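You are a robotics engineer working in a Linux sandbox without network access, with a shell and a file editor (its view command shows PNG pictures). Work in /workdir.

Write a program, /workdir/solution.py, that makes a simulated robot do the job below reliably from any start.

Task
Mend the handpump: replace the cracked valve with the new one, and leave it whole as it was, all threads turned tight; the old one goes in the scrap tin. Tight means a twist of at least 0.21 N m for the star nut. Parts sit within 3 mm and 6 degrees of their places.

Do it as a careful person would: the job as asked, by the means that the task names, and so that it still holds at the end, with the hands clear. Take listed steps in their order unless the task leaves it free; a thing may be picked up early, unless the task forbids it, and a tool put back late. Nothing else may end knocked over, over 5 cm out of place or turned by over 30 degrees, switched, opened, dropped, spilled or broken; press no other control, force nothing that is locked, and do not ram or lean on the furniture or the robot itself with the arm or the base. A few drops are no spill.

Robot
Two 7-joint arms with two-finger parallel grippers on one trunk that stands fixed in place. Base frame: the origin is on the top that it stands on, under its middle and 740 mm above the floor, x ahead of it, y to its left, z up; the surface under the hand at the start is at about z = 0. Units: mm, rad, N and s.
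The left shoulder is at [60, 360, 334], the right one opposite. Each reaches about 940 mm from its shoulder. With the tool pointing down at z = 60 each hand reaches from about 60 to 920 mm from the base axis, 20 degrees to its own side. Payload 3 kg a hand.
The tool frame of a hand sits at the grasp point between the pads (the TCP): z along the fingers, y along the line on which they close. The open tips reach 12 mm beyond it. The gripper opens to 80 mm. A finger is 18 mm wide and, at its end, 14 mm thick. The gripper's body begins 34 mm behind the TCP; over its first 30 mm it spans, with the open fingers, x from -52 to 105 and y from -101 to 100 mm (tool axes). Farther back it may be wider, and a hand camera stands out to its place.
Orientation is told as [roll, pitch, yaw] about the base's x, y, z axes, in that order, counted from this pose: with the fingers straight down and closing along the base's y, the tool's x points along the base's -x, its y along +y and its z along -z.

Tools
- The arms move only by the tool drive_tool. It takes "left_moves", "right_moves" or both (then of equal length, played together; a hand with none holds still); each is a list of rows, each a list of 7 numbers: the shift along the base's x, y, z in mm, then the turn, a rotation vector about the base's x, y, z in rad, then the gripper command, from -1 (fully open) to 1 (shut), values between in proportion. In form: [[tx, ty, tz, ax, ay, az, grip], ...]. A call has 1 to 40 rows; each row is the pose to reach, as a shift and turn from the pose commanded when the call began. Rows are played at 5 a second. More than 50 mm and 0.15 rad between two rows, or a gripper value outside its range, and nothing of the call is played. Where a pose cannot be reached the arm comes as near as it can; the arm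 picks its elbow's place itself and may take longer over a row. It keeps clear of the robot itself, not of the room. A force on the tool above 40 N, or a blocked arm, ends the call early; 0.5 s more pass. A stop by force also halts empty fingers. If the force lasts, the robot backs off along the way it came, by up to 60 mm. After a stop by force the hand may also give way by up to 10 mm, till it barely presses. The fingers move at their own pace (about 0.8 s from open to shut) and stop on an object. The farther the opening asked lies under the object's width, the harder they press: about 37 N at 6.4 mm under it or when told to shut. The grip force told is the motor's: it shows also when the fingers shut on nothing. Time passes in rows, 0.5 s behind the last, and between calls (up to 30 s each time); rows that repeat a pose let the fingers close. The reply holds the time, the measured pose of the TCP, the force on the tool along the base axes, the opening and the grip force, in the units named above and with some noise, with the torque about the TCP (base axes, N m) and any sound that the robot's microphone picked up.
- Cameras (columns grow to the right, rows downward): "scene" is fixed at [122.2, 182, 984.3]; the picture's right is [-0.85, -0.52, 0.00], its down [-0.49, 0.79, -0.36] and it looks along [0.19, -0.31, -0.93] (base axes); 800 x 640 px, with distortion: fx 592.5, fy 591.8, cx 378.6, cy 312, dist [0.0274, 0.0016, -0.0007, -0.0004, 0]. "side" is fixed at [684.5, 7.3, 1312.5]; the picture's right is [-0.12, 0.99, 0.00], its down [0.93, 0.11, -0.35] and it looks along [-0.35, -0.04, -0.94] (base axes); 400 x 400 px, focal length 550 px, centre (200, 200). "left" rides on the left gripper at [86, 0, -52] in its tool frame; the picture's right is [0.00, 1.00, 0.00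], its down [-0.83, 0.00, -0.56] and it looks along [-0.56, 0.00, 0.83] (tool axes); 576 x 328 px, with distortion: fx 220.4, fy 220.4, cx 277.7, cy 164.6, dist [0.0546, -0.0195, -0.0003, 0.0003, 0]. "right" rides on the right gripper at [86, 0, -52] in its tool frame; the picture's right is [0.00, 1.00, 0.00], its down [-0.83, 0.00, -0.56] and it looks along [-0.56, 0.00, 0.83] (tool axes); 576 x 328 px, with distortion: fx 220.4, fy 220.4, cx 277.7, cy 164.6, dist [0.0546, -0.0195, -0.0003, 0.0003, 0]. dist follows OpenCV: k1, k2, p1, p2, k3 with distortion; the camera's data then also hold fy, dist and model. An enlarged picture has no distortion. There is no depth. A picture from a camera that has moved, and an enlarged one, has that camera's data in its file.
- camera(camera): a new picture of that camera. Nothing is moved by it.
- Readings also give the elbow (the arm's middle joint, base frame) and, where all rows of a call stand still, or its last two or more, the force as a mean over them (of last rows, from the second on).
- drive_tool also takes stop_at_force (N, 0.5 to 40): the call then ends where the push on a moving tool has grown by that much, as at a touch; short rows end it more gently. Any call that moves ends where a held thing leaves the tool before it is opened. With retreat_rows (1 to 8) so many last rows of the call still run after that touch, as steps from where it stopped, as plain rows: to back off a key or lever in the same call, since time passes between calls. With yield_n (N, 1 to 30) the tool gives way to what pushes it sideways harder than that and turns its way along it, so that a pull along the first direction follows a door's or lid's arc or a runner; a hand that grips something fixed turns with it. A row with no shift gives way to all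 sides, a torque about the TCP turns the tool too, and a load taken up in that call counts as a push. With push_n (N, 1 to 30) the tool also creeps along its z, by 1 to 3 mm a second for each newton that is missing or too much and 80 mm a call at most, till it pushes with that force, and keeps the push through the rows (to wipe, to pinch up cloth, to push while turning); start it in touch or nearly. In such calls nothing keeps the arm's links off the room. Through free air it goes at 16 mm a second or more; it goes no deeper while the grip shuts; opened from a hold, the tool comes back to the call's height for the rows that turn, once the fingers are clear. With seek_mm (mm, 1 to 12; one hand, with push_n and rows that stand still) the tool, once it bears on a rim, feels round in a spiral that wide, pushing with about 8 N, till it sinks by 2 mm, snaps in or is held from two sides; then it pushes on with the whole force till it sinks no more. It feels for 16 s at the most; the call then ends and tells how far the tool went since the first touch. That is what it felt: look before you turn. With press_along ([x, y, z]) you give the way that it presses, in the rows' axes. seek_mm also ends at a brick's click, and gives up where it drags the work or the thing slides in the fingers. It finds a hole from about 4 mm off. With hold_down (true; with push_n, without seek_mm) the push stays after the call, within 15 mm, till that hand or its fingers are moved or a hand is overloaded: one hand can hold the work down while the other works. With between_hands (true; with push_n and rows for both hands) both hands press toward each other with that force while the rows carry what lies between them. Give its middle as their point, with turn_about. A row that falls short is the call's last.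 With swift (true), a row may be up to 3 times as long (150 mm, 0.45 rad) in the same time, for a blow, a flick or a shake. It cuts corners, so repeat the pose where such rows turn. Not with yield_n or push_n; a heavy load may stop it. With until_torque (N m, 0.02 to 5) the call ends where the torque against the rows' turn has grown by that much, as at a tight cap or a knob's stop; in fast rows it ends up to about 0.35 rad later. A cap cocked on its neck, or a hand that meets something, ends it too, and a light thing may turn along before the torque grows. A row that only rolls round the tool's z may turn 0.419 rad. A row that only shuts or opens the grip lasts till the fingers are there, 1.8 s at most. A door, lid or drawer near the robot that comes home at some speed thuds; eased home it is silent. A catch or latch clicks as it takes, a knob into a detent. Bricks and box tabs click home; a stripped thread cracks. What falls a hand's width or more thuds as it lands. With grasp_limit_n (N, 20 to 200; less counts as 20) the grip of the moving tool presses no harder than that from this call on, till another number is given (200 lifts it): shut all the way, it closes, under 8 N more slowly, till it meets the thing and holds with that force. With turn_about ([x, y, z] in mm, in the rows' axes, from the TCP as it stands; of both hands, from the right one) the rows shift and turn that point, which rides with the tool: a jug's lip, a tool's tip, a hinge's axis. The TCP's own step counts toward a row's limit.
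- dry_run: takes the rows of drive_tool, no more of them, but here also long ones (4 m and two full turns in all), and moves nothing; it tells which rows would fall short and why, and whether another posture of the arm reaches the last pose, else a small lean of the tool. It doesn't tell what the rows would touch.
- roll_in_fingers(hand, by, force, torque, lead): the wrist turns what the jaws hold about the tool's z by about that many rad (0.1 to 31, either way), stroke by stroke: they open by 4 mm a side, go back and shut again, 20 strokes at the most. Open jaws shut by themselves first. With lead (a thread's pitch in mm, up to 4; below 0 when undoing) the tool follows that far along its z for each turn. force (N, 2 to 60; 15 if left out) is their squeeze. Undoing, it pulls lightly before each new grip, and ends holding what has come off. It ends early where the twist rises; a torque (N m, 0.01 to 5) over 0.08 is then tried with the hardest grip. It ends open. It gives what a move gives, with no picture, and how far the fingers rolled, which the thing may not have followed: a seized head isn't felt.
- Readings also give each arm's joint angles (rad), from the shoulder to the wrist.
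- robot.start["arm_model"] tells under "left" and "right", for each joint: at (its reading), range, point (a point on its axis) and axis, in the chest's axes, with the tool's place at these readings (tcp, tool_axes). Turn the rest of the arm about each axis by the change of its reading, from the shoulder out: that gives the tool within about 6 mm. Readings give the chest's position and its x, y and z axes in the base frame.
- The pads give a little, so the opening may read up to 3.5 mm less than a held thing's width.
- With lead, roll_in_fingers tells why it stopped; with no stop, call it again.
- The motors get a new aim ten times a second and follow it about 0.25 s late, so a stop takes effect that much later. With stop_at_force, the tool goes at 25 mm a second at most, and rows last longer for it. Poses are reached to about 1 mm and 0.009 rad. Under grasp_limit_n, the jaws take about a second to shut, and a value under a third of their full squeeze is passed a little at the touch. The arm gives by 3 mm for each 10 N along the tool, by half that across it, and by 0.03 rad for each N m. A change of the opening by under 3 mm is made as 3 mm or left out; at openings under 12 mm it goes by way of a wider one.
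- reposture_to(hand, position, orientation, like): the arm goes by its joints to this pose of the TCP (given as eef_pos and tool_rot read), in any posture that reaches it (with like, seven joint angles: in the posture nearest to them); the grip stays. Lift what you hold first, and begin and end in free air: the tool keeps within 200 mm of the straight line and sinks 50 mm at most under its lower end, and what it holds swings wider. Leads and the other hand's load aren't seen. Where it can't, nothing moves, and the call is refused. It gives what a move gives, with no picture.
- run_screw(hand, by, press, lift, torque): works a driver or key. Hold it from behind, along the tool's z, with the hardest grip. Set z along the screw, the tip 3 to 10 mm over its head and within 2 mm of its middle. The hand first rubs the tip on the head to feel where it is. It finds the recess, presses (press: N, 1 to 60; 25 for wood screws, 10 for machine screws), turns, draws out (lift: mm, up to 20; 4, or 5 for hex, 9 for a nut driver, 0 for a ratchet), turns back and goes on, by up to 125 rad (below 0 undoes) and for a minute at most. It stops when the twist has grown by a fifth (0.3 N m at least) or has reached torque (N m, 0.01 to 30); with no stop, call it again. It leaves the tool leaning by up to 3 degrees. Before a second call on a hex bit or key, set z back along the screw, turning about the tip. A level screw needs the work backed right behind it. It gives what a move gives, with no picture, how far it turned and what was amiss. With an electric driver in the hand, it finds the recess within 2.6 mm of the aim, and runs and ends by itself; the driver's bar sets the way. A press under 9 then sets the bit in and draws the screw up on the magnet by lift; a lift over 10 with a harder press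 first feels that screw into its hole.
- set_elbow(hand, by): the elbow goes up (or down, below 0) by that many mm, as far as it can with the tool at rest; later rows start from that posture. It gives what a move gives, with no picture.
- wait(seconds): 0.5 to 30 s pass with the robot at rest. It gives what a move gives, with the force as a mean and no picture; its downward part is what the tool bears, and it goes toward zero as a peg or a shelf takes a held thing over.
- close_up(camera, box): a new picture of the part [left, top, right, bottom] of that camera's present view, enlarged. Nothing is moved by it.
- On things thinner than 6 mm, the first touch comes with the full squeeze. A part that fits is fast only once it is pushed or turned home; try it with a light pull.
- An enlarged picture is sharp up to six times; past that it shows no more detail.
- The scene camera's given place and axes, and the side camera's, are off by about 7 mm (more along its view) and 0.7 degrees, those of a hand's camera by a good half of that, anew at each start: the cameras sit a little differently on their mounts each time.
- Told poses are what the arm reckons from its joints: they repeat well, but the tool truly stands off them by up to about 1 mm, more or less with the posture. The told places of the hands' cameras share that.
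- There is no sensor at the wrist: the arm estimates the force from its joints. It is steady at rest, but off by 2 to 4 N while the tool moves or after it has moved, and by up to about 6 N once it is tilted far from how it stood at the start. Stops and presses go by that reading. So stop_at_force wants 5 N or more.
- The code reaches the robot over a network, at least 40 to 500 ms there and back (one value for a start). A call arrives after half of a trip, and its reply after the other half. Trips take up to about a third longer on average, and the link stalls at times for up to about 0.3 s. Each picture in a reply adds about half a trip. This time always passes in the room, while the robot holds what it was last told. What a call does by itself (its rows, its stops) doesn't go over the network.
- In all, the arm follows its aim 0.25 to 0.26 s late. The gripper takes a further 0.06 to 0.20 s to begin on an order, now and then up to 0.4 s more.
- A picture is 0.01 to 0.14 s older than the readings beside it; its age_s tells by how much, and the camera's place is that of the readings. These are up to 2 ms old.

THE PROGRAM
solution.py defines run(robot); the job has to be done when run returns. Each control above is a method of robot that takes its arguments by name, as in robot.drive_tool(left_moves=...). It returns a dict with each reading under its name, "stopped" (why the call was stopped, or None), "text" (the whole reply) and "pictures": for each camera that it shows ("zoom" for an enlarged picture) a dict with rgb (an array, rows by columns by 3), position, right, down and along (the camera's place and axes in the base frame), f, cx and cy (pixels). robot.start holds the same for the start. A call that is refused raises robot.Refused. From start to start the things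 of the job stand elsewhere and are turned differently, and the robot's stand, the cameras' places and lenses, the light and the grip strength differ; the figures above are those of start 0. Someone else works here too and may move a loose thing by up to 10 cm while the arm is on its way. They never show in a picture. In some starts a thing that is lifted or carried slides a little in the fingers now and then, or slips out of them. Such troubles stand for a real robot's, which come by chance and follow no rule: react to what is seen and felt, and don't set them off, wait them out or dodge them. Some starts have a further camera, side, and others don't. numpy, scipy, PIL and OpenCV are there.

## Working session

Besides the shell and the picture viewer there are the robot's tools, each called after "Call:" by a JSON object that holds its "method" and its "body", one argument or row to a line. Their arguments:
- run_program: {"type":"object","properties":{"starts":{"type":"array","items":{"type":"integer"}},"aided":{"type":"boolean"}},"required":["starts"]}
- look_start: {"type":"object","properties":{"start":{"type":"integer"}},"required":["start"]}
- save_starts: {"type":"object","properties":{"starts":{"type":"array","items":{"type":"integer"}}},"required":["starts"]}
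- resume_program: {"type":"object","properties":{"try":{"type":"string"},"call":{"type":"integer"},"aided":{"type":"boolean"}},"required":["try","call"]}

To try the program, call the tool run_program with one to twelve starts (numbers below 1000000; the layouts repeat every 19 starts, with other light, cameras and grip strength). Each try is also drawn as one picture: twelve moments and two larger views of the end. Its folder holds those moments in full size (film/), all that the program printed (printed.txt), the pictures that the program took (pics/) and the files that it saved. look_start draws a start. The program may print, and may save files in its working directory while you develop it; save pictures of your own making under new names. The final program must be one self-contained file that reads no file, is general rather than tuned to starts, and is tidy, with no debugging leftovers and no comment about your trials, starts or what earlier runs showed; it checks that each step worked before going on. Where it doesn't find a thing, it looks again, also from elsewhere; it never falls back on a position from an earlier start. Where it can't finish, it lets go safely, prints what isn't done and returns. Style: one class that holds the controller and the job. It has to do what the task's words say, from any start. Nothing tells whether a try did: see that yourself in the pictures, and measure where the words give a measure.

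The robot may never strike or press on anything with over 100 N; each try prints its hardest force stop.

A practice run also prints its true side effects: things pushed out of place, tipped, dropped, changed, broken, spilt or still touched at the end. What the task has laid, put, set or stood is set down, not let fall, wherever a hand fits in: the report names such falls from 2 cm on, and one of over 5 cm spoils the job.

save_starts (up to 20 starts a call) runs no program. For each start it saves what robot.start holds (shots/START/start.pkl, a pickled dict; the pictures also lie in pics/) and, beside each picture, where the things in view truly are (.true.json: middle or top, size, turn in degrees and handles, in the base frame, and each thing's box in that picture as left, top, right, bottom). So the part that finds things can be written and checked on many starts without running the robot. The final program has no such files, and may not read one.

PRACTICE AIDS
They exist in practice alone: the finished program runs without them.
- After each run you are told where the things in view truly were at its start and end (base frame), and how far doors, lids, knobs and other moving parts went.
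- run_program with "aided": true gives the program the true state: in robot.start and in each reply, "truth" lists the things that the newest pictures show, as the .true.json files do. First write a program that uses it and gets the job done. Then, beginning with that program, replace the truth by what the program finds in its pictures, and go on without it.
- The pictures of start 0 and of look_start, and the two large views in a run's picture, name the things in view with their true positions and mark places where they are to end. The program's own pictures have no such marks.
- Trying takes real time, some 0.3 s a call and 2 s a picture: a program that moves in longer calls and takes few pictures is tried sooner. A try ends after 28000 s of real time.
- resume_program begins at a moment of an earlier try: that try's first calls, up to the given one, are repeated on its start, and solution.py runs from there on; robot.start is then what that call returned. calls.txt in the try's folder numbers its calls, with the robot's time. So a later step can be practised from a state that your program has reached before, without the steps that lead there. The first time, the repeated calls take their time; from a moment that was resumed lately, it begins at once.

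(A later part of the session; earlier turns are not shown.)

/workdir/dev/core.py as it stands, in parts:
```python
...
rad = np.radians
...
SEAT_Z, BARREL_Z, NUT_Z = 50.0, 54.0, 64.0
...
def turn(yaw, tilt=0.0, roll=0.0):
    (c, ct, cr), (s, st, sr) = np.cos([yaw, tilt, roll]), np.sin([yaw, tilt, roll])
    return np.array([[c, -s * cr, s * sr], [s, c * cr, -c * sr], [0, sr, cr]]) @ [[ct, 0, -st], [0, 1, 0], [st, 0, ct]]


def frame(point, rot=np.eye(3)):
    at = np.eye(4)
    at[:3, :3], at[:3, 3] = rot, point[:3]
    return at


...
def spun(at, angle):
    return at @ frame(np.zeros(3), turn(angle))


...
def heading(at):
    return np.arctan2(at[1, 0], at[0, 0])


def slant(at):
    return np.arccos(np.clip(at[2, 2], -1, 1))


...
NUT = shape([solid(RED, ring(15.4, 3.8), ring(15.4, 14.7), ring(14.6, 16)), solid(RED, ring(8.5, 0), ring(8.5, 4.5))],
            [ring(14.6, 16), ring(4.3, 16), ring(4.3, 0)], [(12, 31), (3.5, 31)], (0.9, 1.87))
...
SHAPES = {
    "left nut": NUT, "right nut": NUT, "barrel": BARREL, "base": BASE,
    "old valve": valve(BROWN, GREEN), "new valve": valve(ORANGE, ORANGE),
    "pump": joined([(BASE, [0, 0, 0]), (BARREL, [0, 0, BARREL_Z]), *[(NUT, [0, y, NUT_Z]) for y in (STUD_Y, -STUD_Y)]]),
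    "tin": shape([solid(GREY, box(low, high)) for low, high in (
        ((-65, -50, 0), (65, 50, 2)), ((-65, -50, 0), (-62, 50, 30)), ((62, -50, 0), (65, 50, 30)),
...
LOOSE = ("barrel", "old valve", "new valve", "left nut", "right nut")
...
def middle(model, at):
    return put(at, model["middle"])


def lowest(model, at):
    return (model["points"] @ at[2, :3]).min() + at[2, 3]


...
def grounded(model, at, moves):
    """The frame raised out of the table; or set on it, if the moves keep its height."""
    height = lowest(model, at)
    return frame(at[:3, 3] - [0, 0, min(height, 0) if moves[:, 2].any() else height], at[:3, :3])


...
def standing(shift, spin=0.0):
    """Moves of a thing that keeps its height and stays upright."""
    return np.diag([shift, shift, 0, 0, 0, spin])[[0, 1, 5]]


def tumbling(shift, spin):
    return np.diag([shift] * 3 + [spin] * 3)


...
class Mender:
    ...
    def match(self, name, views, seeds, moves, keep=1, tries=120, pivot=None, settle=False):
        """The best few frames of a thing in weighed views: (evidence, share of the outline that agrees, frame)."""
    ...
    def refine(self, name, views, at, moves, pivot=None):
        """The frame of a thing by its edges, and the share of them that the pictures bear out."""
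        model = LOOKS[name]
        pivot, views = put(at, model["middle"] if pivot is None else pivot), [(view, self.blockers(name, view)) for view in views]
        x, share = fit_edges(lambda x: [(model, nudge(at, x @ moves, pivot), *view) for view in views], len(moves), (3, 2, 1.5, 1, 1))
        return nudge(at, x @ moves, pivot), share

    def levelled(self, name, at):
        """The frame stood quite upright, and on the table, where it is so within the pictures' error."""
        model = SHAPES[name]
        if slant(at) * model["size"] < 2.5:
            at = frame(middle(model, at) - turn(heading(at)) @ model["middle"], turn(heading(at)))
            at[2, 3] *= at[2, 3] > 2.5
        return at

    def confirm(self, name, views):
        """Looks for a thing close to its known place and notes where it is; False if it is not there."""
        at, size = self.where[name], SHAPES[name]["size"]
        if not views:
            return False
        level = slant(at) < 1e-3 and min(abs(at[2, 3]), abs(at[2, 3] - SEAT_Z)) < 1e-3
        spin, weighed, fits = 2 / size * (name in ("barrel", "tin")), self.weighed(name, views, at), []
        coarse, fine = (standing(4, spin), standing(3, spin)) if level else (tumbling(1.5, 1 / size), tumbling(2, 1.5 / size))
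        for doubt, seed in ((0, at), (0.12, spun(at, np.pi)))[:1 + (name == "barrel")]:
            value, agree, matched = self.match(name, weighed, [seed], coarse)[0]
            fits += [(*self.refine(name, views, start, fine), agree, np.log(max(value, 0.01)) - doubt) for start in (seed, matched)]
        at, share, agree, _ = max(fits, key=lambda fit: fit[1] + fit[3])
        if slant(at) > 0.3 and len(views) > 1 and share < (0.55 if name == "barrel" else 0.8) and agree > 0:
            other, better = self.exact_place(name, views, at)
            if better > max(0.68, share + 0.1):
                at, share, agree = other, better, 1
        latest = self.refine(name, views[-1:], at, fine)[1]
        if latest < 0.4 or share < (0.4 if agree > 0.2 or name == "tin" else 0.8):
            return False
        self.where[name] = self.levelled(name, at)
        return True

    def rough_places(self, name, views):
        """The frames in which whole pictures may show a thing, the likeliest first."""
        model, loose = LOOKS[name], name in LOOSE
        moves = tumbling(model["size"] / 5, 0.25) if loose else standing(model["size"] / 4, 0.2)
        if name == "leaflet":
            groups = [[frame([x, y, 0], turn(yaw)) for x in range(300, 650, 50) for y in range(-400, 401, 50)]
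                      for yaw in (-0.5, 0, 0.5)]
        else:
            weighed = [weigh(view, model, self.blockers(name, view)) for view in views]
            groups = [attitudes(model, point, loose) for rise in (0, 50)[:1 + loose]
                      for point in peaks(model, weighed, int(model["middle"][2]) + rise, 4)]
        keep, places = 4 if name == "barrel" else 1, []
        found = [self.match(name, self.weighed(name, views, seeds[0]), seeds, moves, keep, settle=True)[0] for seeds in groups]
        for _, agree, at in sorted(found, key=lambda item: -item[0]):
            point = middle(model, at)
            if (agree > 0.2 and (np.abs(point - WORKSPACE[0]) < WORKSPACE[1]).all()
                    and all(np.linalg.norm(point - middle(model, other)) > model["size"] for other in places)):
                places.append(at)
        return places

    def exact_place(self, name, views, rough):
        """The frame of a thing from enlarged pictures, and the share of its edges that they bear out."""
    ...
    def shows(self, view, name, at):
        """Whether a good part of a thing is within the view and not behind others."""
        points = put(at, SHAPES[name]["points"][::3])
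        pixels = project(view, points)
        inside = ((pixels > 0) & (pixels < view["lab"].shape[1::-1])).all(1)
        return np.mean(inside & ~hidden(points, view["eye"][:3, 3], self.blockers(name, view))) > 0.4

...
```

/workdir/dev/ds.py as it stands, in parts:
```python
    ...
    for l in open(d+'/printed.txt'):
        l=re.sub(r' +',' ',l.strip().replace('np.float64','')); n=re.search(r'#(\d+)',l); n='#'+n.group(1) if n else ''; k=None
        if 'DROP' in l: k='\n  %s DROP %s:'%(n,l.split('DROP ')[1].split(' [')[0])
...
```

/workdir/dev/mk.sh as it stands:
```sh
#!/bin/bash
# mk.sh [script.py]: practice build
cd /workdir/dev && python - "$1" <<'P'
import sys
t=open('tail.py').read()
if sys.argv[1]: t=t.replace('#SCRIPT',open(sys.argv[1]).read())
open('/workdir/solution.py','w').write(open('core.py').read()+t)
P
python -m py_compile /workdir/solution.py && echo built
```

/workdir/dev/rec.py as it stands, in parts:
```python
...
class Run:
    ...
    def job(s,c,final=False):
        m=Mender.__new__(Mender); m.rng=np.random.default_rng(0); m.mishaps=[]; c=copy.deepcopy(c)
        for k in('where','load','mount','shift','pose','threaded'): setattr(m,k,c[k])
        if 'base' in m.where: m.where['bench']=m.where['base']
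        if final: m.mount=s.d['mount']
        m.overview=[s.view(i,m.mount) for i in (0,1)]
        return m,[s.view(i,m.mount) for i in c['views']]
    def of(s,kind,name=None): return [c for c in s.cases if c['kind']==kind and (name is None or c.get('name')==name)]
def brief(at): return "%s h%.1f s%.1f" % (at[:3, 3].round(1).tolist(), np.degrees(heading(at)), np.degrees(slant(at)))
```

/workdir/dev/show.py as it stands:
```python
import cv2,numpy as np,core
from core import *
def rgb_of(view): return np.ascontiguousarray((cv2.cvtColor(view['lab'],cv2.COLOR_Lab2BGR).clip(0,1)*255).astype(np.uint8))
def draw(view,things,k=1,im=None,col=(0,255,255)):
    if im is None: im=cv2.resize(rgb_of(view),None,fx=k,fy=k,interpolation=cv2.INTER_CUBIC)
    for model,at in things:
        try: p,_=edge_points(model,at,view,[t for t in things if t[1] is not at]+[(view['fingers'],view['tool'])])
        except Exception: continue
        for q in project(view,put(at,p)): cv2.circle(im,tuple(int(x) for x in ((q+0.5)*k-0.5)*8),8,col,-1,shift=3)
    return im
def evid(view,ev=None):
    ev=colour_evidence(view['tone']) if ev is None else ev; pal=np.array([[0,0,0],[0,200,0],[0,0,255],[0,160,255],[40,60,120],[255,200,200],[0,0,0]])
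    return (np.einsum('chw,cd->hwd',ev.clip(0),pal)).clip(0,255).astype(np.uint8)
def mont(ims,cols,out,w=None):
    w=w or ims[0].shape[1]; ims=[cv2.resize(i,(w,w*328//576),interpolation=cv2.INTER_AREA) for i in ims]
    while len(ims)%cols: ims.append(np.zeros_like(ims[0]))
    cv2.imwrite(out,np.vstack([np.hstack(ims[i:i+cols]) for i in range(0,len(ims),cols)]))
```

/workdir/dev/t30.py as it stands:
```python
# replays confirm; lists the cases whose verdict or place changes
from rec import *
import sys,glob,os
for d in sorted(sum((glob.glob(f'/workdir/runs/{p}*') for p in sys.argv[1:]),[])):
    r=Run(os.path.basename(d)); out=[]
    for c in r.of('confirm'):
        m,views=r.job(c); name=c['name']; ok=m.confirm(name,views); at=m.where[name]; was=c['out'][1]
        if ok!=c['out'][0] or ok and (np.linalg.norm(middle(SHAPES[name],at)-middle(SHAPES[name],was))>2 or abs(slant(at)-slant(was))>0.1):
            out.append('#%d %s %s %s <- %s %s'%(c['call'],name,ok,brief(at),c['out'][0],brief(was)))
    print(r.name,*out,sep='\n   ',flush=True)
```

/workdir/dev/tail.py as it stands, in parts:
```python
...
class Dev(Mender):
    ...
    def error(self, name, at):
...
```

```bash
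cd /workdir/dev; cat > t31.py <<'E'
from rec import *
ims=[]
for run,call in (('031_start3013',246),('031_start3003',295),('031_start3002',None)):
    r=Run(run); c=[c for c in r.of('confirm','new valve') if c['call']==call or call is None][-1]; m,views=r.job(c); name='new valve'
    home=m.home(name); print(run,'put at',brief(m.where[name]),'home',brief(home))
    a,sa=m.refine(name,views,frame([*m.where[name][:2,3],SEAT_Z]),standing(3)); b,sb=m.refine(name,views,m.where[name],tumbling(2,1.5/32))
    print('  level',brief(a),round(sa,2),' free',brief(b),round(sb,2))
    for v in views: ims.append(rgb_of(v)); 
    ims.append(draw(views[0],[(SHAPES[name],a)]))
mont(ims,3,'/tmp/m.png',576)
E
python t31.py
```

```text
031_start3013 put at [378.8, 52.0, 49.3] h-0.1 s0.0 home [378.5, 51.7, 50.0] h-0.0 s0.0
  level [378.8, 51.9, 50.0] h0.0 s0.0 0.84  free [378.9, 51.8, 50.6] h-0.1 s5.8 0.73
031_start3003 put at [277.2, 50.0, 51.5] h-29.8 s0.0 home [277.2, 49.2, 50.0] h0.0 s0.0
  level [278.1, 49.6, 50.0] h0.0 s0.0 0.84  free [278.4, 49.3, 52.3] h-29.6 s6.5 0.82
031_start3002 put at [377.2, -48.9, 49.5] h59.9 s0.0 home [378.1, -49.9, 50.0] h-0.0 s0.0
  level [378.1, -50.0, 50.0] h0.0 s0.0 0.76  free [378.0, -49.7, 49.7] h59.7 s2.1 0.84
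```

View /tmp/m.png

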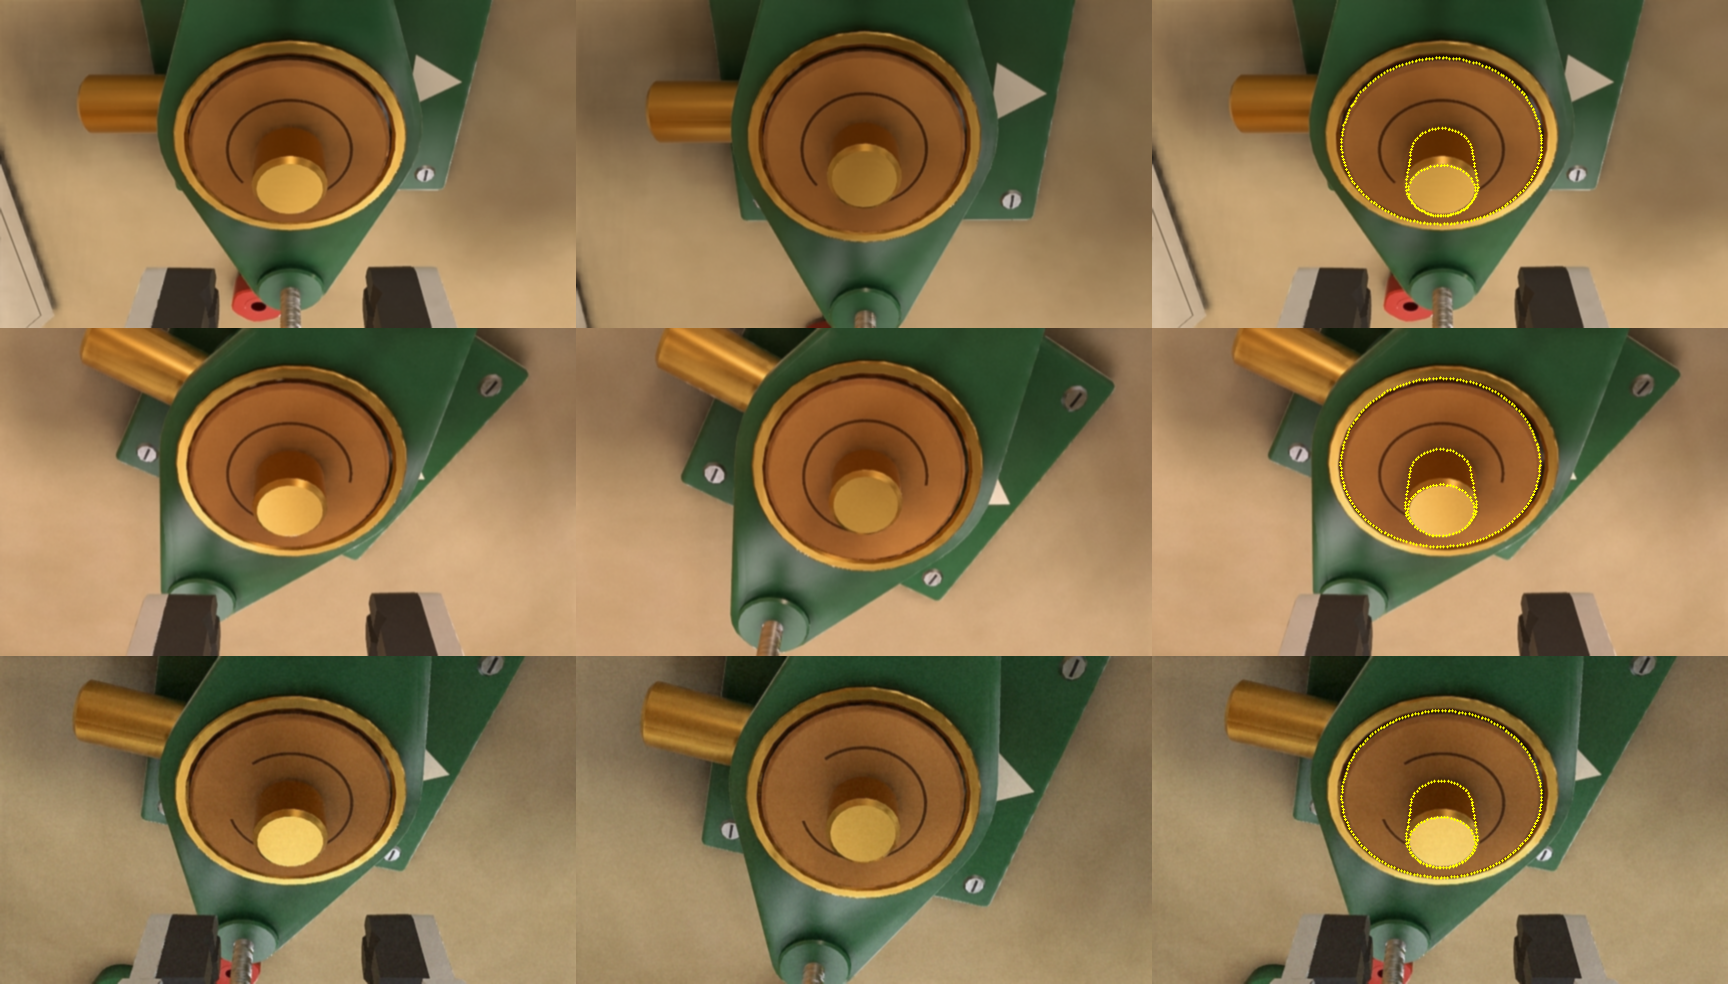

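```bash
cd /workdir/dev; python - <<'E'
s=open('core.py').read()
old=s[s.index('    def levelled(self, name, at):'):s.index('    def confirm(self, name, views):')]
new='''    def levelled(self, name, at):
        """The frame stood upright, and on the table or the valve's seat, where it is so within the pictures' error."""
        model = SHAPES[name]
        seated = (name.endswith("valve") and slant(at) < 0.15
                  and np.linalg.norm((at - self.home(name))[:3, 3] / [4, 4, 8]) < 1)
        if seated or slant(at) * model["size"] < 2.5:
            at = frame(middle(model, at) - turn(heading(at)) @ model["middle"], turn(heading(at)))
            at[2, 3] = SEAT_Z if seated else at[2, 3] * (at[2, 3] > 2.5)
        return at

'''
s=s.replace(old,new); open('core.py','w').write(s)
E
for s in 2004:150:166 2006:394:408 2006:455:476 2017:198:212; do IFS=: read r a b <<< "$s"; echo "=== $r"; awk -v a=$a -v b=$b '{ if (match($0,/#[0-9]+/)) { n=substr($0,RSTART+1,RLENGTH-1)+0; if (n>=a && n<=b) print } }' ../runs/029_start$r/printed.txt | sed 's/np.float64//g' | grep -E "confirm|exact|load|Trouble" | cut -c1-230; done; diff <(sed -n '/def confirm/,/return True/p' core_029.py) <(sed -n '/def confirm/,/return True/p' core.py)
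```

```text
=== 2004
#150 t291 load right nut [509.5, -399.1, 59.4] h3.1 s91.0 moved [ 0.1 -0.5 -0.5] [0.84, 0.87, 0.83, 0.84] err [-0.5, 0.9, 0.3] true yaw 0.0 tilt 90
#153 t295 load right nut [513.3, -382.5, 30.1] h-8.7 s34.0 moved [-0.1  0.  -0. ] [0.85, 0.86, 0.89, 0.9] err [-0.6, 0.8, 0.8] true yaw 100.0 tilt 33
#161 t304 exact right nut 2 [514.2, -381.8, 0.0] h35.7 s0.0 share 0.74 err [0.2, 1.2, 0.0] true yaw 108.0 tilt 0
#161 t304 confirm right nut True [514.2, -381.8, 0.0] h35.7 s0.0 [0.58, 0.6, 0.73, 0.73, 0.76, 0.73, 0.72, 0.75, 0.74, 0.75, 0.75, 0.72] err [0.2, 1.2, 0.0] true yaw 108.0 tilt 0
=== 2006
#398 t820 exact barrel 2 [375.1, 49.7, 56.6] h0.5 s2.0 share 0.55 err [-2.1, -0.4, 2.8] true yaw -90.0 tilt 0
#398 t820 confirm barrel True [377.0, 49.6, 53.2] h0.6 s0.0 [0.74, 0.75, 0.68, 0.66, 0.54, 0.53, 0.54, 0.54, 0.55, 0.31, 0.54, 0.29, 0.31, 0.26, 0.29, 0.42, 0.4, 0.3, 0.28, 0.52, 0.55] err [-2.5, -0.6, -1.2] true yaw -90.0 tilt 0
#402 t836 exact right nut 1 [454.5, -93.1, 15.7] h178.1 s178.8 share 0.86 err [-1.4, 0.8, -0.3] true yaw -49.0 tilt 180
#402 t836 confirm right nut True [454.5, -93.1, 15.7] h178.1 s178.8 [0.63, 0.64, 0.71, 0.75, 0.73, 0.71, 0.7, 0.7, 0.74, 0.85, 0.86] err [-1.4, 0.8, -0.3] true yaw -49.0 tilt 180
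#407 t856 confirm right nut True [455.5, -93.3, 14.7] h174.5 s179.2 [0.84, 0.84] err [-0.4, 0.6, -1.3] true yaw -49.0 tilt 180
=== 2006
#456 t946 exact right nut 1 [480.4, -256.4, 16.1] h-160.7 s179.2 share 0.90 err [-1.7, 0.6, 0.1] true yaw -19.0 tilt 180
#458 t946 exact right nut 1 [673.2, -488.6, 20.1] h-0.9 s110.5 share 0.20 err [196.9, -236.4, 9.3] true yaw -19.0 tilt 180
#460 t946 exact right nut 2 [449.8, 320.5, 18.5] h175.7 s172.1 share 0.76 err [-1.8, -0.6, 2.6] true yaw -60.0 tilt 0
#467 t991 confirm right nut True [449.7, 319.9, 16.6] h178.4 s174.5 [0.74, 0.82] err [-2.0, 0.6, 0.6] true yaw -60.0 tilt 0
#472 t1025 exact right nut 1 [449.8, 321.9, 0.0] h-10.6 s0.0 share 0.90 err [-2.2, 1.9, 0.0] true yaw -60.0 tilt 0
#472 t1025 confirm right nut True [449.8, 321.9, 0.0] h-10.6 s0.0 [0.64, 0.71, 0.9, 0.9, 0.91, 0.9, 0.9, 0.88, 0.86, 0.7, 0.9] err [-2.2, 1.9, 0.0] true yaw -60.0 tilt 0
=== 2017
#199 t464 exact left nut 1 [395.7, 257.3, 18.2] h-155.1 s171.5 share 0.81 err [0.1, 1.3, 2.3] true yaw 101.0 tilt 180
#201 t464 exact left nut 1 [273.6, -6.8, 0.0] h-8.7 s0.0 share 0.79 err [1.6, 14.2, 0.0] true yaw -72.0 tilt 0
#207 t483 exact left nut 1 [272.1, -23.0, 0.0] h-10.2 s0.0 share 0.81 err [0.1, -2.0, 0.0] true yaw -72.0 tilt 0
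#207 t483 confirm left nut True [272.6, -22.0, 0.0] h-8.7 s0.0 [0.15, 0.79, 0.63, 0.8, 0.81, 0.64, 0.63, 0.8, 0.79, 0.63, 0.81] err [0.6, -1.0, 0.0] true yaw -72.0 tilt 0
#211 t492 confirm left nut True [272.3, -22.4, 0.0] h-8.7 s0.0 [0.82, 0.82] err [0.3, -1.4, 0.0] true yaw -72.0 tilt 0
13c13
<         if name in LOOSE and share < 0.8 and agree > 0:
---
>         if slant(at) > 0.3 and len(views) > 1 and share < (0.55 if name == "barrel" else 0.8) and agree > 0:
17c17,18
<         if share < (0.4 if agree > 0.2 or name == "tin" else 0.8):
---
>         latest = self.refine(name, views[-1:], at, fine)[1]
>         if latest < 0.4 or share < (0.4 if agree > 0.2 or name == "tin" else 0.8):
```

```bash
cd /workdir/dev; python - <<'E'
s=open('core.py').read()
old=s[s.index('    def confirm(self, name, views):'):s.index('    def rough_places(self, name, views):')]
new='''    def confirm(self, name, views):
        """Looks for a thing close to its known place and notes where it is; False if it is not there."""
        at, size = self.where[name], SHAPES[name]["size"]
        if not views:
            return False
        on_table, on_seat = (slant(at) < 1e-3 and abs(at[2, 3] - height) < 1e-3 for height in (0, SEAT_Z))
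        spin, weighed, fits = 2 / size * (name in ("barrel", "tin")), self.weighed(name, views, at), []
        if on_table or on_seat:
            coarse, fine = standing(4, spin), standing(3, spin)
        else:
            coarse, fine = tumbling(1.5, 1 / size), tumbling(2, 1.5 / size)
        for doubt, seed in ((0, at), (0.12, spun(at, np.pi)))[:1 + (name == "barrel")]:
            value, agree, matched = self.match(name, weighed, [seed], coarse)[0]
            merit = np.log(max(value, 0.01)) - doubt
            fits += [(*self.refine(name, views, start, fine), agree, merit) for start in (seed, matched)]
        at, share, agree, _ = max(fits, key=lambda fit: fit[1] + fit[3])
        if name in LOOSE and not on_seat and share < (0.55 if name == "barrel" else 0.8) and agree > 0:
            other, better = self.exact_place(name, views, at)
            if better > max(0.68, share + 0.1):
                at, share, agree = other, better, 1
        newest = self.refine(name, views[-1:], at, fine)[1]
        if newest < 0.4 or share < (0.4 if agree > 0.2 or name == "tin" else 0.8):
            return False
        self.where[name] = self.levelled(name, at)
        return True

'''
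s=s.replace(old,new); open('core.py','w').write(s)
E
sed -i 's/m,views=r.job(c); name=c\[.name.\]; ok=/m,views=r.job(c); name=c["name"]; m.where[name]=m.levelled(name,m.where[name]); ok=/' t30.py
export OMP_NUM_THREADS=1; (timeout 550 python t30.py 031 > /tmp/a.txt &  timeout 550 python t30.py 029 > /tmp/b.txt; wait); cat /tmp/a.txt /tmp/b.txt | grep -v "old valve True.*, 50.0\]" | cut -c1-170
```

```text
031_start3002
031_start3003
   #186 barrel True [276.3, 49.3, 53.4] h-0.0 s0.0 <- True [278.9, 49.3, 55.4] h-0.1 s0.0
   #295 new valve True [278.1, 49.6, 50.0] h-29.8 s0.0 <- True [278.4, 49.3, 52.3] h-29.6 s6.5
   #299 new valve True [278.3, 49.3, 50.0] h-29.6 s0.0 <- True [278.6, 48.7, 54.6] h-29.5 s7.7
   #301 new valve True [278.3, 49.4, 50.0] h-29.5 s0.0 <- True [278.4, 49.0, 51.9] h-30.1 s5.6
   #425 left nut False [430.8, 319.6, 0.0] h-28.9 s0.0 <- True [430.8, 319.6, 0.0] h-28.9 s0.0
031_start3004
031_start3005
031_start3006
   #225 new valve False [151.8, 251.7, 0.0] h121.9 s0.0 <- True [151.8, 251.7, 0.0] h121.9 s0.0
031_start3007
031_start3008
   #234 new valve False [194.4, 169.1, 0.0] h-5.6 s0.0 <- True [194.4, 169.1, 0.0] h-5.6 s0.0
031_start3009
031_start3010
031_start3011
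031_start3012
   #248 barrel False [430.6, -340.2, 0.0] h-0.5 s0.0 <- True [393.9, -380.2, 0.0] h2.1 s0.0
031_start3013
   #246 new valve True [378.8, 51.9, 50.0] h-0.1 s0.0 <- True [378.6, 49.1, 53.5] h1.4 s0.0
   #252 new valve True [378.5, 51.6, 50.0] h1.4 s0.0 <- True [377.6, 66.9, 75.1] h-130.7 s132.1
029_start2002
029_start2003
029_start2004
   #113 right nut False [368.4, -97.0, 15.5] h178.2 s179.0 <- True [368.4, -97.0, 15.5] h177.9 s179.0
   #161 right nut True [514.3, -381.9, 18.4] h168.0 s179.3 <- True [514.2, -381.8, 0.0] h35.7 s0.0
   #245 barrel True [376.9, 1.2, 53.5] h-0.1 s0.0 <- True [379.2, 1.0, 55.1] h0.0 s0.0
029_start2006
   #123 right nut False [384.7, -83.8, 13.9] h177.8 s178.8 <- True [384.7, -83.8, 13.9] h178.7 s178.6
   #467 right nut True [449.5, 319.6, 18.9] h176.5 s176.4 <- True [449.7, 319.9, 16.6] h178.4 s174.5
029_start2007
   #150 right nut True [419.3, -413.2, 2.8] h-90.0 s0.0 <- True [419.5, -413.6, 0.0] h-91.4 s0.0
   #390 new valve True [379.3, 49.2, 50.0] h0.3 s0.0 <- True [379.6, 48.4, 51.9] h0.3 s0.0
   #398 new valve True [379.1, 49.3, 50.0] h0.3 s0.0 <- True [378.0, 66.0, 74.3] h-84.1 s128.9
   #405 new valve True [380.0, 29.6, 64.9] h141.5 s177.3 <- False [378.0, 66.0, 74.3] h-84.1 s128.9
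029_start2008
   #262 barrel True [376.5, 51.0, 53.6] h-0.3 s0.0 <- True [378.9, 51.0, 55.5] h0.0 s0.0
   #359 new valve False [374.2, -289.4, 0.0] h12.7 s0.0 <- True [374.2, -289.4, 0.0] h12.7 s0.0
029_start2009
   #2059 right nut False [422.9, -131.9, 0.0] h10.3 s0.0 <- True [422.9, -131.9, 0.0] h10.3 s0.0
029_start2014
029_start2015
   #368 new valve False [372.3, -290.2, 0.0] h-73.1 s0.0 <- True [372.3, -290.2, 0.0] h-73.1 s0.0
029_start2017
   #207 left nut False [273.6, -6.8, 0.0] h-8.7 s0.0 <- True [272.6, -22.0, 0.0] h-8.7 s0.0
   #323 old valve True [377.7, 53.2, 69.8] h-50.7 s147.8 <- True [377.7, 53.4, 72.4] h-53.3 s145.9
029_start2019
029_start2020
   #473 right nut False [304.3, -90.1, 15.9] h169.8 s178.9 <- True [304.3, -90.1, 15.7] h171.6 s178.2
   #489 right nut False [304.2, -90.0, 15.4] h140.0 s178.3 <- True [304.3, -90.0, 15.4] h139.1 s178.3
   #505 right nut False [304.2, -90.0, 14.9] h169.6 s177.7 <- True [304.2, -90.0, 15.3] h169.0 s178.1
```

```bash
cd /workdir/dev; cat > t32.py <<'E'
# confirm of a flat nut, told the opposite attitude: does it put it right?
from rec import *
import sys,glob,os,collections
tally=collections.Counter()
for d in sorted(sum((glob.glob(f'/workdir/runs/{p}*') for p in sys.argv[1:]),[])):
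    r=Run(os.path.basename(d)); out=[]; n=collections.Counter()
    for c in r.of('confirm'):
        name=c['name']
        if 'nut' not in name or not c['out'][0] or len(c['views'])<2: continue
        m,views=r.job(c); at=c['out'][1]; ctr=middle(NUT,at)
        T=[t for t in views[-1]['truth'] if t['name']=='star nut' and np.linalg.norm(ctr-t['centre'])<8]
        if not T or T[0].get('tilt',0) not in (0,180) or ctr[2]>14: continue
        tilt=T[0].get('tilt',0); n[tilt]+=1
        if n[tilt]>3: continue
        for told in (0,180):
            rot=turn(0,rad(told)); m.where[name]=frame([*ctr[:2],16*(told>0)],rot)
            res=[]
            for vs in (views[:1],views):
                ok=m.confirm(name,vs); res.append(int(round(np.degrees(slant(m.where[name]))/10)*10) if ok else None)
            good=res[-1] is None or abs(res[-1]-tilt)<20
            tally[tilt,told,good]+=1
            if not good: out.append('#%d true %d told %d -> %s'%(c['call'],tilt,told,res))
    print(r.name,'; '.join(out),flush=True)
print(sorted(tally.items()))
E
export OMP_NUM_THREADS=1; (timeout 570 python t32.py 029_start200 > /tmp/a.txt &  timeout 570 python t32.py 029_start201 029_start202 > /tmp/b.txt; wait); cat /tmp/a.txt /tmp/b.txt | cut -c1-400
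```

```text
029_start2002 
029_start2003 
029_start2004 #161 true 0 told 180 -> [180, 180]
029_start2006 
029_start2007 #150 true 0 told 180 -> [180, 180]; #495 true 180 told 0 -> [0, 0]; #541 true 0 told 180 -> [180, 180]
029_start2008 
029_start2009 
[((0, 0, True), 18), ((0, 180, False), 3), ((0, 180, True), 15), ((180, 0, False), 1), ((180, 0, True), 9), ((180, 180, True), 10)]
029_start2014 #237 true 0 told 180 -> [180, 180]
029_start2015 #252 true 0 told 180 -> [180, 180]
029_start2017 #106 true 0 told 180 -> [180, 180]; #121 true 0 told 180 -> [170, 180]
029_start2019 
029_start2020 #246 true 0 told 180 -> [180, 180]; #607 true 0 told 180 -> [180, 180]
[((0, 0, True), 14), ((0, 180, False), 6), ((0, 180, True), 8), ((180, 0, True), 7), ((180, 180, True), 7)]
```

```bash
cd /workdir/dev; cat > t33.py <<'E'
# flat nuts: shares of both attitudes with level fits
from rec import *
import sys,glob,os,collections
rows=[];ims=[]
for d in sorted(sum((glob.glob(f'/workdir/runs/{p}*') for p in sys.argv[1:]),[])):
    r=Run(os.path.basename(d)); n=collections.Counter()
    for c in r.of('confirm'):
        name=c['name']
        if 'nut' not in name or not c['out'][0] or len(c['views'])<2: continue
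        at=c['out'][1]; ctr=middle(NUT,at)
        T=[t for t in r.pics[c['views'][-1]]['truth'] if t['name']=='star nut' and np.linalg.norm(ctr-t['centre'])<8]
        if not T or T[0].get('tilt',0) not in (0,180) or ctr[2]>14: continue
        tilt=T[0].get('tilt',0); n[tilt]+=1
        if n[tilt]>4: continue
        m,views=r.job(c); res=[]
        for told in (0,180):
            seed=frame([*ctr[:2],16*(told>0)],turn(0,rad(told))); w=m.weighed(name,views,seed)
            v,a,mt=m.match(name,w,[seed],standing(3))[0]
            f,s=max((m.refine(name,views,x,standing(3)) for x in (seed,mt)),key=lambda x:x[1]); res.append((s,v,f))
        k=int(tilt>0); rows.append((res[k][0]-res[1-k][0],res[k][1]/res[1-k][1],tilt,r.name[-4:],c['call'],res[k][0]))
        ims.append((rows[-1][0],tilt,draw(views[-1],[(NUT,res[k][2])]),rgb_of(views[-1])))
rows.sort()
for t in (0,180): print(t,len([x for x in rows if x[2]==t]),[(round(float(x[0]),2),round(float(x[1]),2),round(float(x[5]),2),x[3],x[4]) for x in rows if x[2]==t][:12],'median',np.median([x[0] for x in rows if x[2]==t]))
ims.sort(key=lambda x:x[0]); sel=[i for t in (0,180) for i in [x for x in ims if x[1]==t][:4]]
mont([i[3] for i in sel[:4]]+[i[2] for i in sel[:4]]+[i[3] for i in sel[4:]]+[i[2] for i in sel[4:]],4,'/tmp/m.png',440)
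E
export OMP_NUM_THREADS=1; timeout 570 python t33.py 029 025
```

```text
0 68 [(-0.05, 1.02, 0.69, '2015', 252), (-0.04, 1.04, 0.7, '2020', 428), (-0.01, 1.02, 0.64, '2007', 541), (0.01, 0.98, 0.68, '2004', 161), (0.01, 1.01, 0.79, '2007', 150), (0.02, 1.02, 0.71, '2020', 246), (0.03, 1.02, 0.7, '2020', 649), (0.06, 1.01, 0.68, '2007', 150), (0.08, 0.98, 0.68, '2014', 237), (0.12, 1.01, 0.77, '2017', 121), (0.13, 1.02, 0.72, '2020', 607), (0.15, 0.67, 0.83, '2017', 106)] median 0.3889542336857249
180 40 [(0.02, 0.93, 0.8, '2020', 505), (0.02, 0.91, 0.81, '2020', 473), (0.02, 0.63, 0.86, '2004', 113), (0.03, 0.91, 0.81, '2020', 489), (0.11, 1.02, 0.85, '2007', 495), (0.12, 1.01, 0.81, '2002', 232), (0.12, 1.01, 0.81, '2017', 758), (0.13, 1.02, 0.79, '2009', 266), (0.15, 1.08, 0.79, '2006', 579), (0.16, 1.02, 0.89, '2002', 264), (0.18, 1.02, 0.88, '2017', 194), (0.19, 1.02, 0.88, '2008', 218)] median 0.21596755349531033
```

View /tmp/m.png

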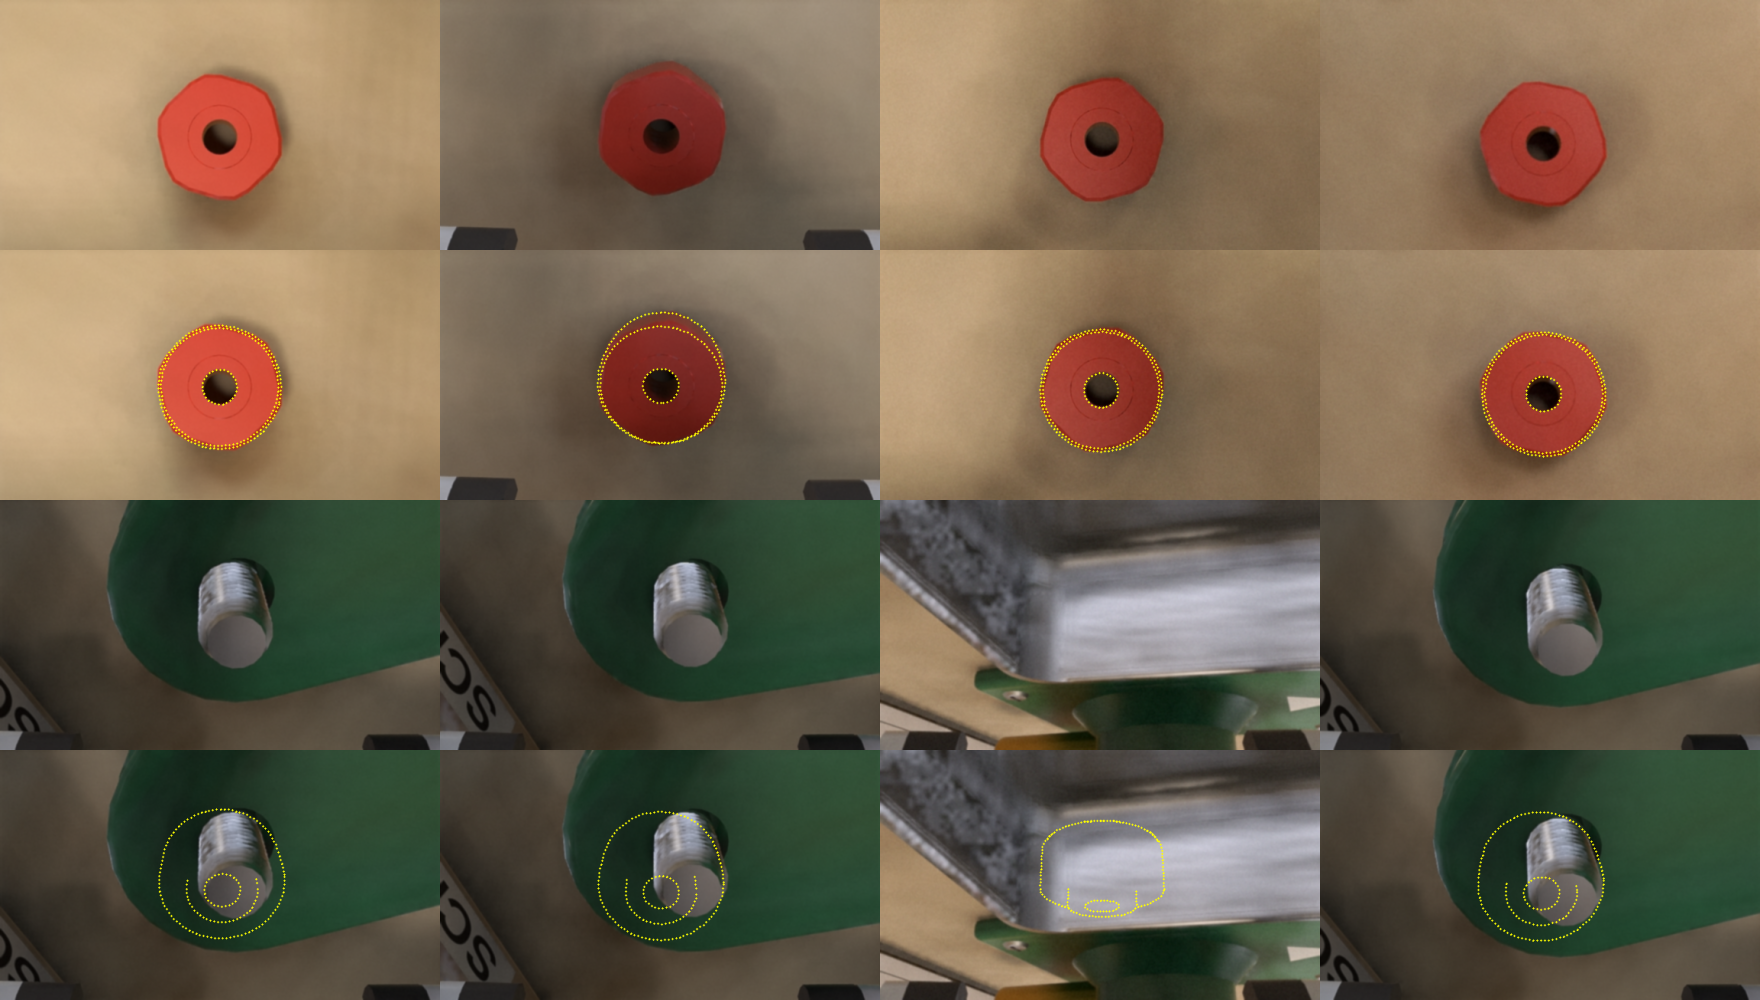

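```bash
cd /workdir/dev; python - <<'E'
s=open('core.py').read()
old='''        newest = self.refine(name, views[-1:], at, fine)[1]
        if newest < 0.4 or share < (0.4 if agree > 0.2 or name == "tin" else 0.8):
            return False
        self.where[name] = self.levelled(name, at)
        return True
'''
new='''        gone = self.shows(views[-1], name, at) and self.refine(name, views[-1:], at, fine)[1] < 0.4
        if gone or share < (0.4 if agree > 0.2 or name == "tin" else 0.8):
            return False
        if name.endswith("nut") and abs(at[2, 2]) > 0.98 and lowest(NUT, at) < 3.5:
            at = self.flat_nut(name, views, middle(NUT, at))
        self.where[name] = self.levelled(name, at)
        return True

    def flat_nut(self, name, views, point):
        """The frame of a nut that lies flat on the table: upright, unless its collar shows on top."""
        seeds = [grounded(NUT, frame(point, turn(0, tilt)), standing(3)) for tilt in (0, np.pi)]
        (upright, plain), (inverted, collar) = (self.refine(name, views, seed, standing(3)) for seed in seeds)
        return inverted if collar > plain + 0.08 else upright
'''
assert old in s
s=s.replace(old,new); open('core.py','w').write(s)
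E
cat > t33.py <<'E'
# flat nuts: margin of the attitude test, one view and two
from rec import *
import sys,glob,os,collections
rows=[]
for d in sorted(sum((glob.glob(f'/workdir/runs/{p}*') for p in sys.argv[1:]),[])):
    r=Run(os.path.basename(d)); n=collections.Counter()
    for c in r.of('confirm'):
        name=c['name']
        if 'nut' not in name or not c['out'][0] or not c['views']: continue
        at=c['out'][1]; ctr=middle(NUT,at)
        T=[t for t in r.pics[c['views'][-1]]['truth'] if t['name']=='star nut' and np.linalg.norm(ctr-t['centre'])<8]
        if not T or T[0].get('tilt',0) not in (0,180) or ctr[2]>14: continue
        tilt=T[0].get('tilt',0); n[tilt]+=1
        if n[tilt]>16: continue
        m,views=r.job(c)
        sh=[m.refine(name,views,grounded(NUT,frame(ctr,turn(0,t)),standing(3)),standing(3))[1] for t in (0,np.pi)]
        ray=views[-1]['eye'][:3,3]-ctr
        rows.append((round(float(sh[1]-sh[0]),2),tilt,len(views),r.name[:3]+'_'+r.name[-4:],c['call'],int(np.degrees(np.arccos(ray[2]/np.linalg.norm(ray))))))
for t in (0,180):
  for k in (1,2):
    R=sorted([x for x in rows if x[1]==t and x[2]==k],reverse=t==0); print(t,k,len(R),[(x[0],*x[3:]) for x in R[:7]])
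E
export OMP_NUM_THREADS=1; timeout 570 python t33.py 029 025 024
```

```text
0 1 103 [(0.13, '025_2020', 426, 4), (-0.02, '029_2017', 104, 3), (-0.09, '029_2006', 467, 10), (-0.1, '029_2014', 472, 26), (-0.11, '029_2020', 605, 17), (-0.16, '029_2017', 211, 26), (-0.19, '029_2017', 207, 22)]
0 2 150 [(0.05, '029_2015', 252, 2), (0.04, '025_2020', 428, 18), (0.01, '029_2007', 541, 2), (-0.01, '029_2004', 161, 3), (-0.01, '025_2007', 150, 1), (-0.02, '029_2020', 649, 7), (-0.02, '029_2020', 246, 2)]
180 1 57 [(0.02, '029_2020', 471, 11), (0.02, '029_2020', 503, 11), (0.03, '029_2004', 111, 54), (0.03, '029_2020', 487, 11), (0.05, '025_2014', 111, 41), (0.07, '029_2007', 478, 49), (0.09, '029_2007', 502, 56)]
180 2 52 [(-0.17, '025_2014', 128, 22), (0.02, '029_2004', 113, 67), (0.02, '029_2020', 473, 25), (0.03, '029_2020', 489, 26), (0.03, '029_2020', 505, 25), (0.11, '029_2007', 495, 4), (0.12, '025_2002', 232, 14)]
```

```bash
cd /workdir/dev; cat > t34.py <<'E'
from rec import *
ims=[]
for run,call in (('025_start2014',128),('025_start2020',428),('029_start2007',480)):
    r=Run(run); c=min(r.of('confirm'),key=lambda c:abs(c['call']-call)); m,views=r.job(c); at=c['out'][1]; print(c['call'],brief(at))
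    for v in (views*2)[:2]: ims+= [rgb_of(v),draw(v,[(NUT,at)])]
mont(ims,4,'/tmp/m.png',440)
E
python t34.py
```

```text
128 [509.1, -395.6, 18.1] h102.4 s121.9
428 [368.1, -338.6, 16.7] h-161.9 s178.3
480 [399.7, 239.0, 16.2] h-178.6 s179.3
```

View /tmp/m.png

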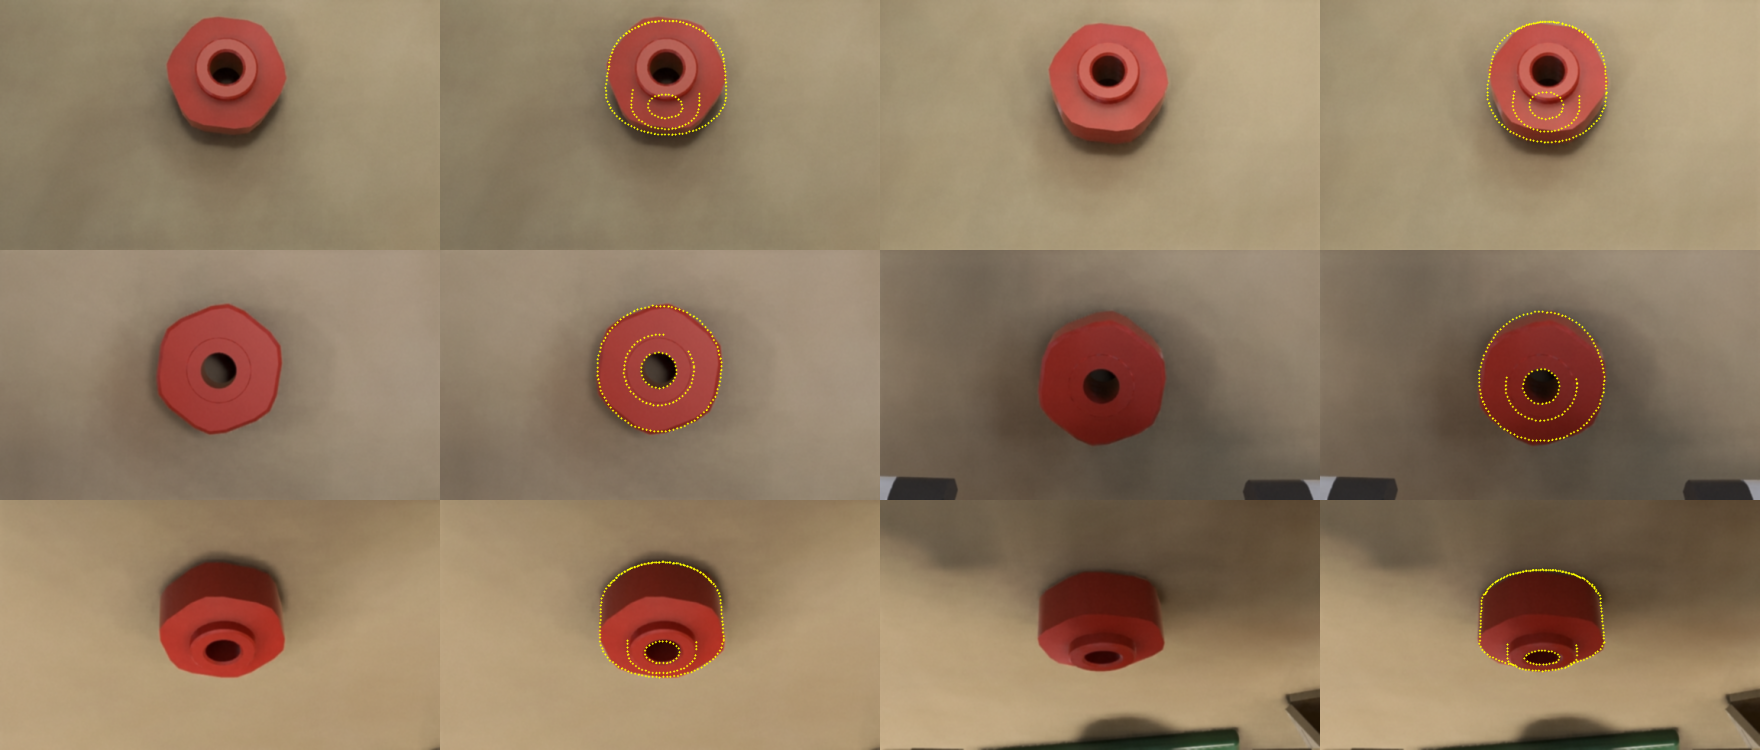

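```bash
cd /workdir/dev; python - <<'E'
s=open('core.py').read()
old=s[s.index('        gone = self.shows(views[-1], name, at)'):s.index('            at = self.flat_nut(name, views, middle(NUT, at))')]
new='''        in_view = self.shows(views[-1], name, at)
        gone = in_view and self.refine(name, views[-1:], at, fine)[1] < 0.4
        if gone or share < (0.4 if agree > 0.2 or name == "tin" else 0.8):
            return False
        if name.endswith("nut") and in_view and len(views) > 1 and abs(at[2, 2]) > 0.98 and lowest(NUT, at) < 3.5:
'''
s=s.replace(old,new).replace('collar > plain + 0.08','collar > plain + 0.07'); open('core.py','w').write(s)
E
export OMP_NUM_THREADS=1; (timeout 570 python t32.py 029_start200 > /tmp/a.txt &  timeout 570 python t32.py 029_start201 029_start202 > /tmp/b.txt; wait); cat /tmp/a.txt /tmp/b.txt | cut -c1-400;  (timeout 300 python t30.py 031 > /tmp/a.txt &  timeout 300 python t30.py 024 > /tmp/b.txt; wait); cat /tmp/a.txt /tmp/b.txt | grep -v "valve True.*, 50.0\]" | grep -B1 "#" | cut -c1-170; ./mk.sh s_small.py
```

```text
029_start2002 
029_start2003 
029_start2004 #113 true 180 told 0 -> [0, 0]
029_start2006 
029_start2007 
029_start2008 
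029_start2009 
[((0, 0, True), 18), ((0, 180, True), 18), ((180, 0, False), 1), ((180, 0, True), 9), ((180, 180, True), 10)]
029_start2014 
029_start2015 
029_start2017 
029_start2019 
029_start2020 
[((0, 0, True), 14), ((0, 180, True), 14), ((180, 0, True), 7), ((180, 180, True), 7)]
031_start3003
   #186 barrel True [276.3, 49.3, 53.4] h-0.0 s0.0 <- True [278.9, 49.3, 55.4] h-0.1 s0.0
   #425 left nut False [430.8, 319.6, 0.0] h-28.9 s0.0 <- True [430.8, 319.6, 0.0] h-28.9 s0.0
--
031_start3006
   #225 new valve False [151.8, 251.7, 0.0] h121.9 s0.0 <- True [151.8, 251.7, 0.0] h121.9 s0.0
--
031_start3008
   #234 new valve False [194.4, 169.1, 0.0] h-5.6 s0.0 <- True [194.4, 169.1, 0.0] h-5.6 s0.0
--
031_start3012
   #248 barrel False [430.6, -340.2, 0.0] h-0.5 s0.0 <- True [393.9, -380.2, 0.0] h2.1 s0.0
--
024_start1998
   #370 left nut False [430.1, 259.8, 0.0] h-29.1 s0.0 <- True [430.1, 259.9, 0.0] h-29.1 s0.0
024_start1999
   #223 new valve False [151.8, 251.8, 0.0] h19.2 s0.0 <- True [151.8, 251.8, 0.0] h19.2 s0.0
built
```

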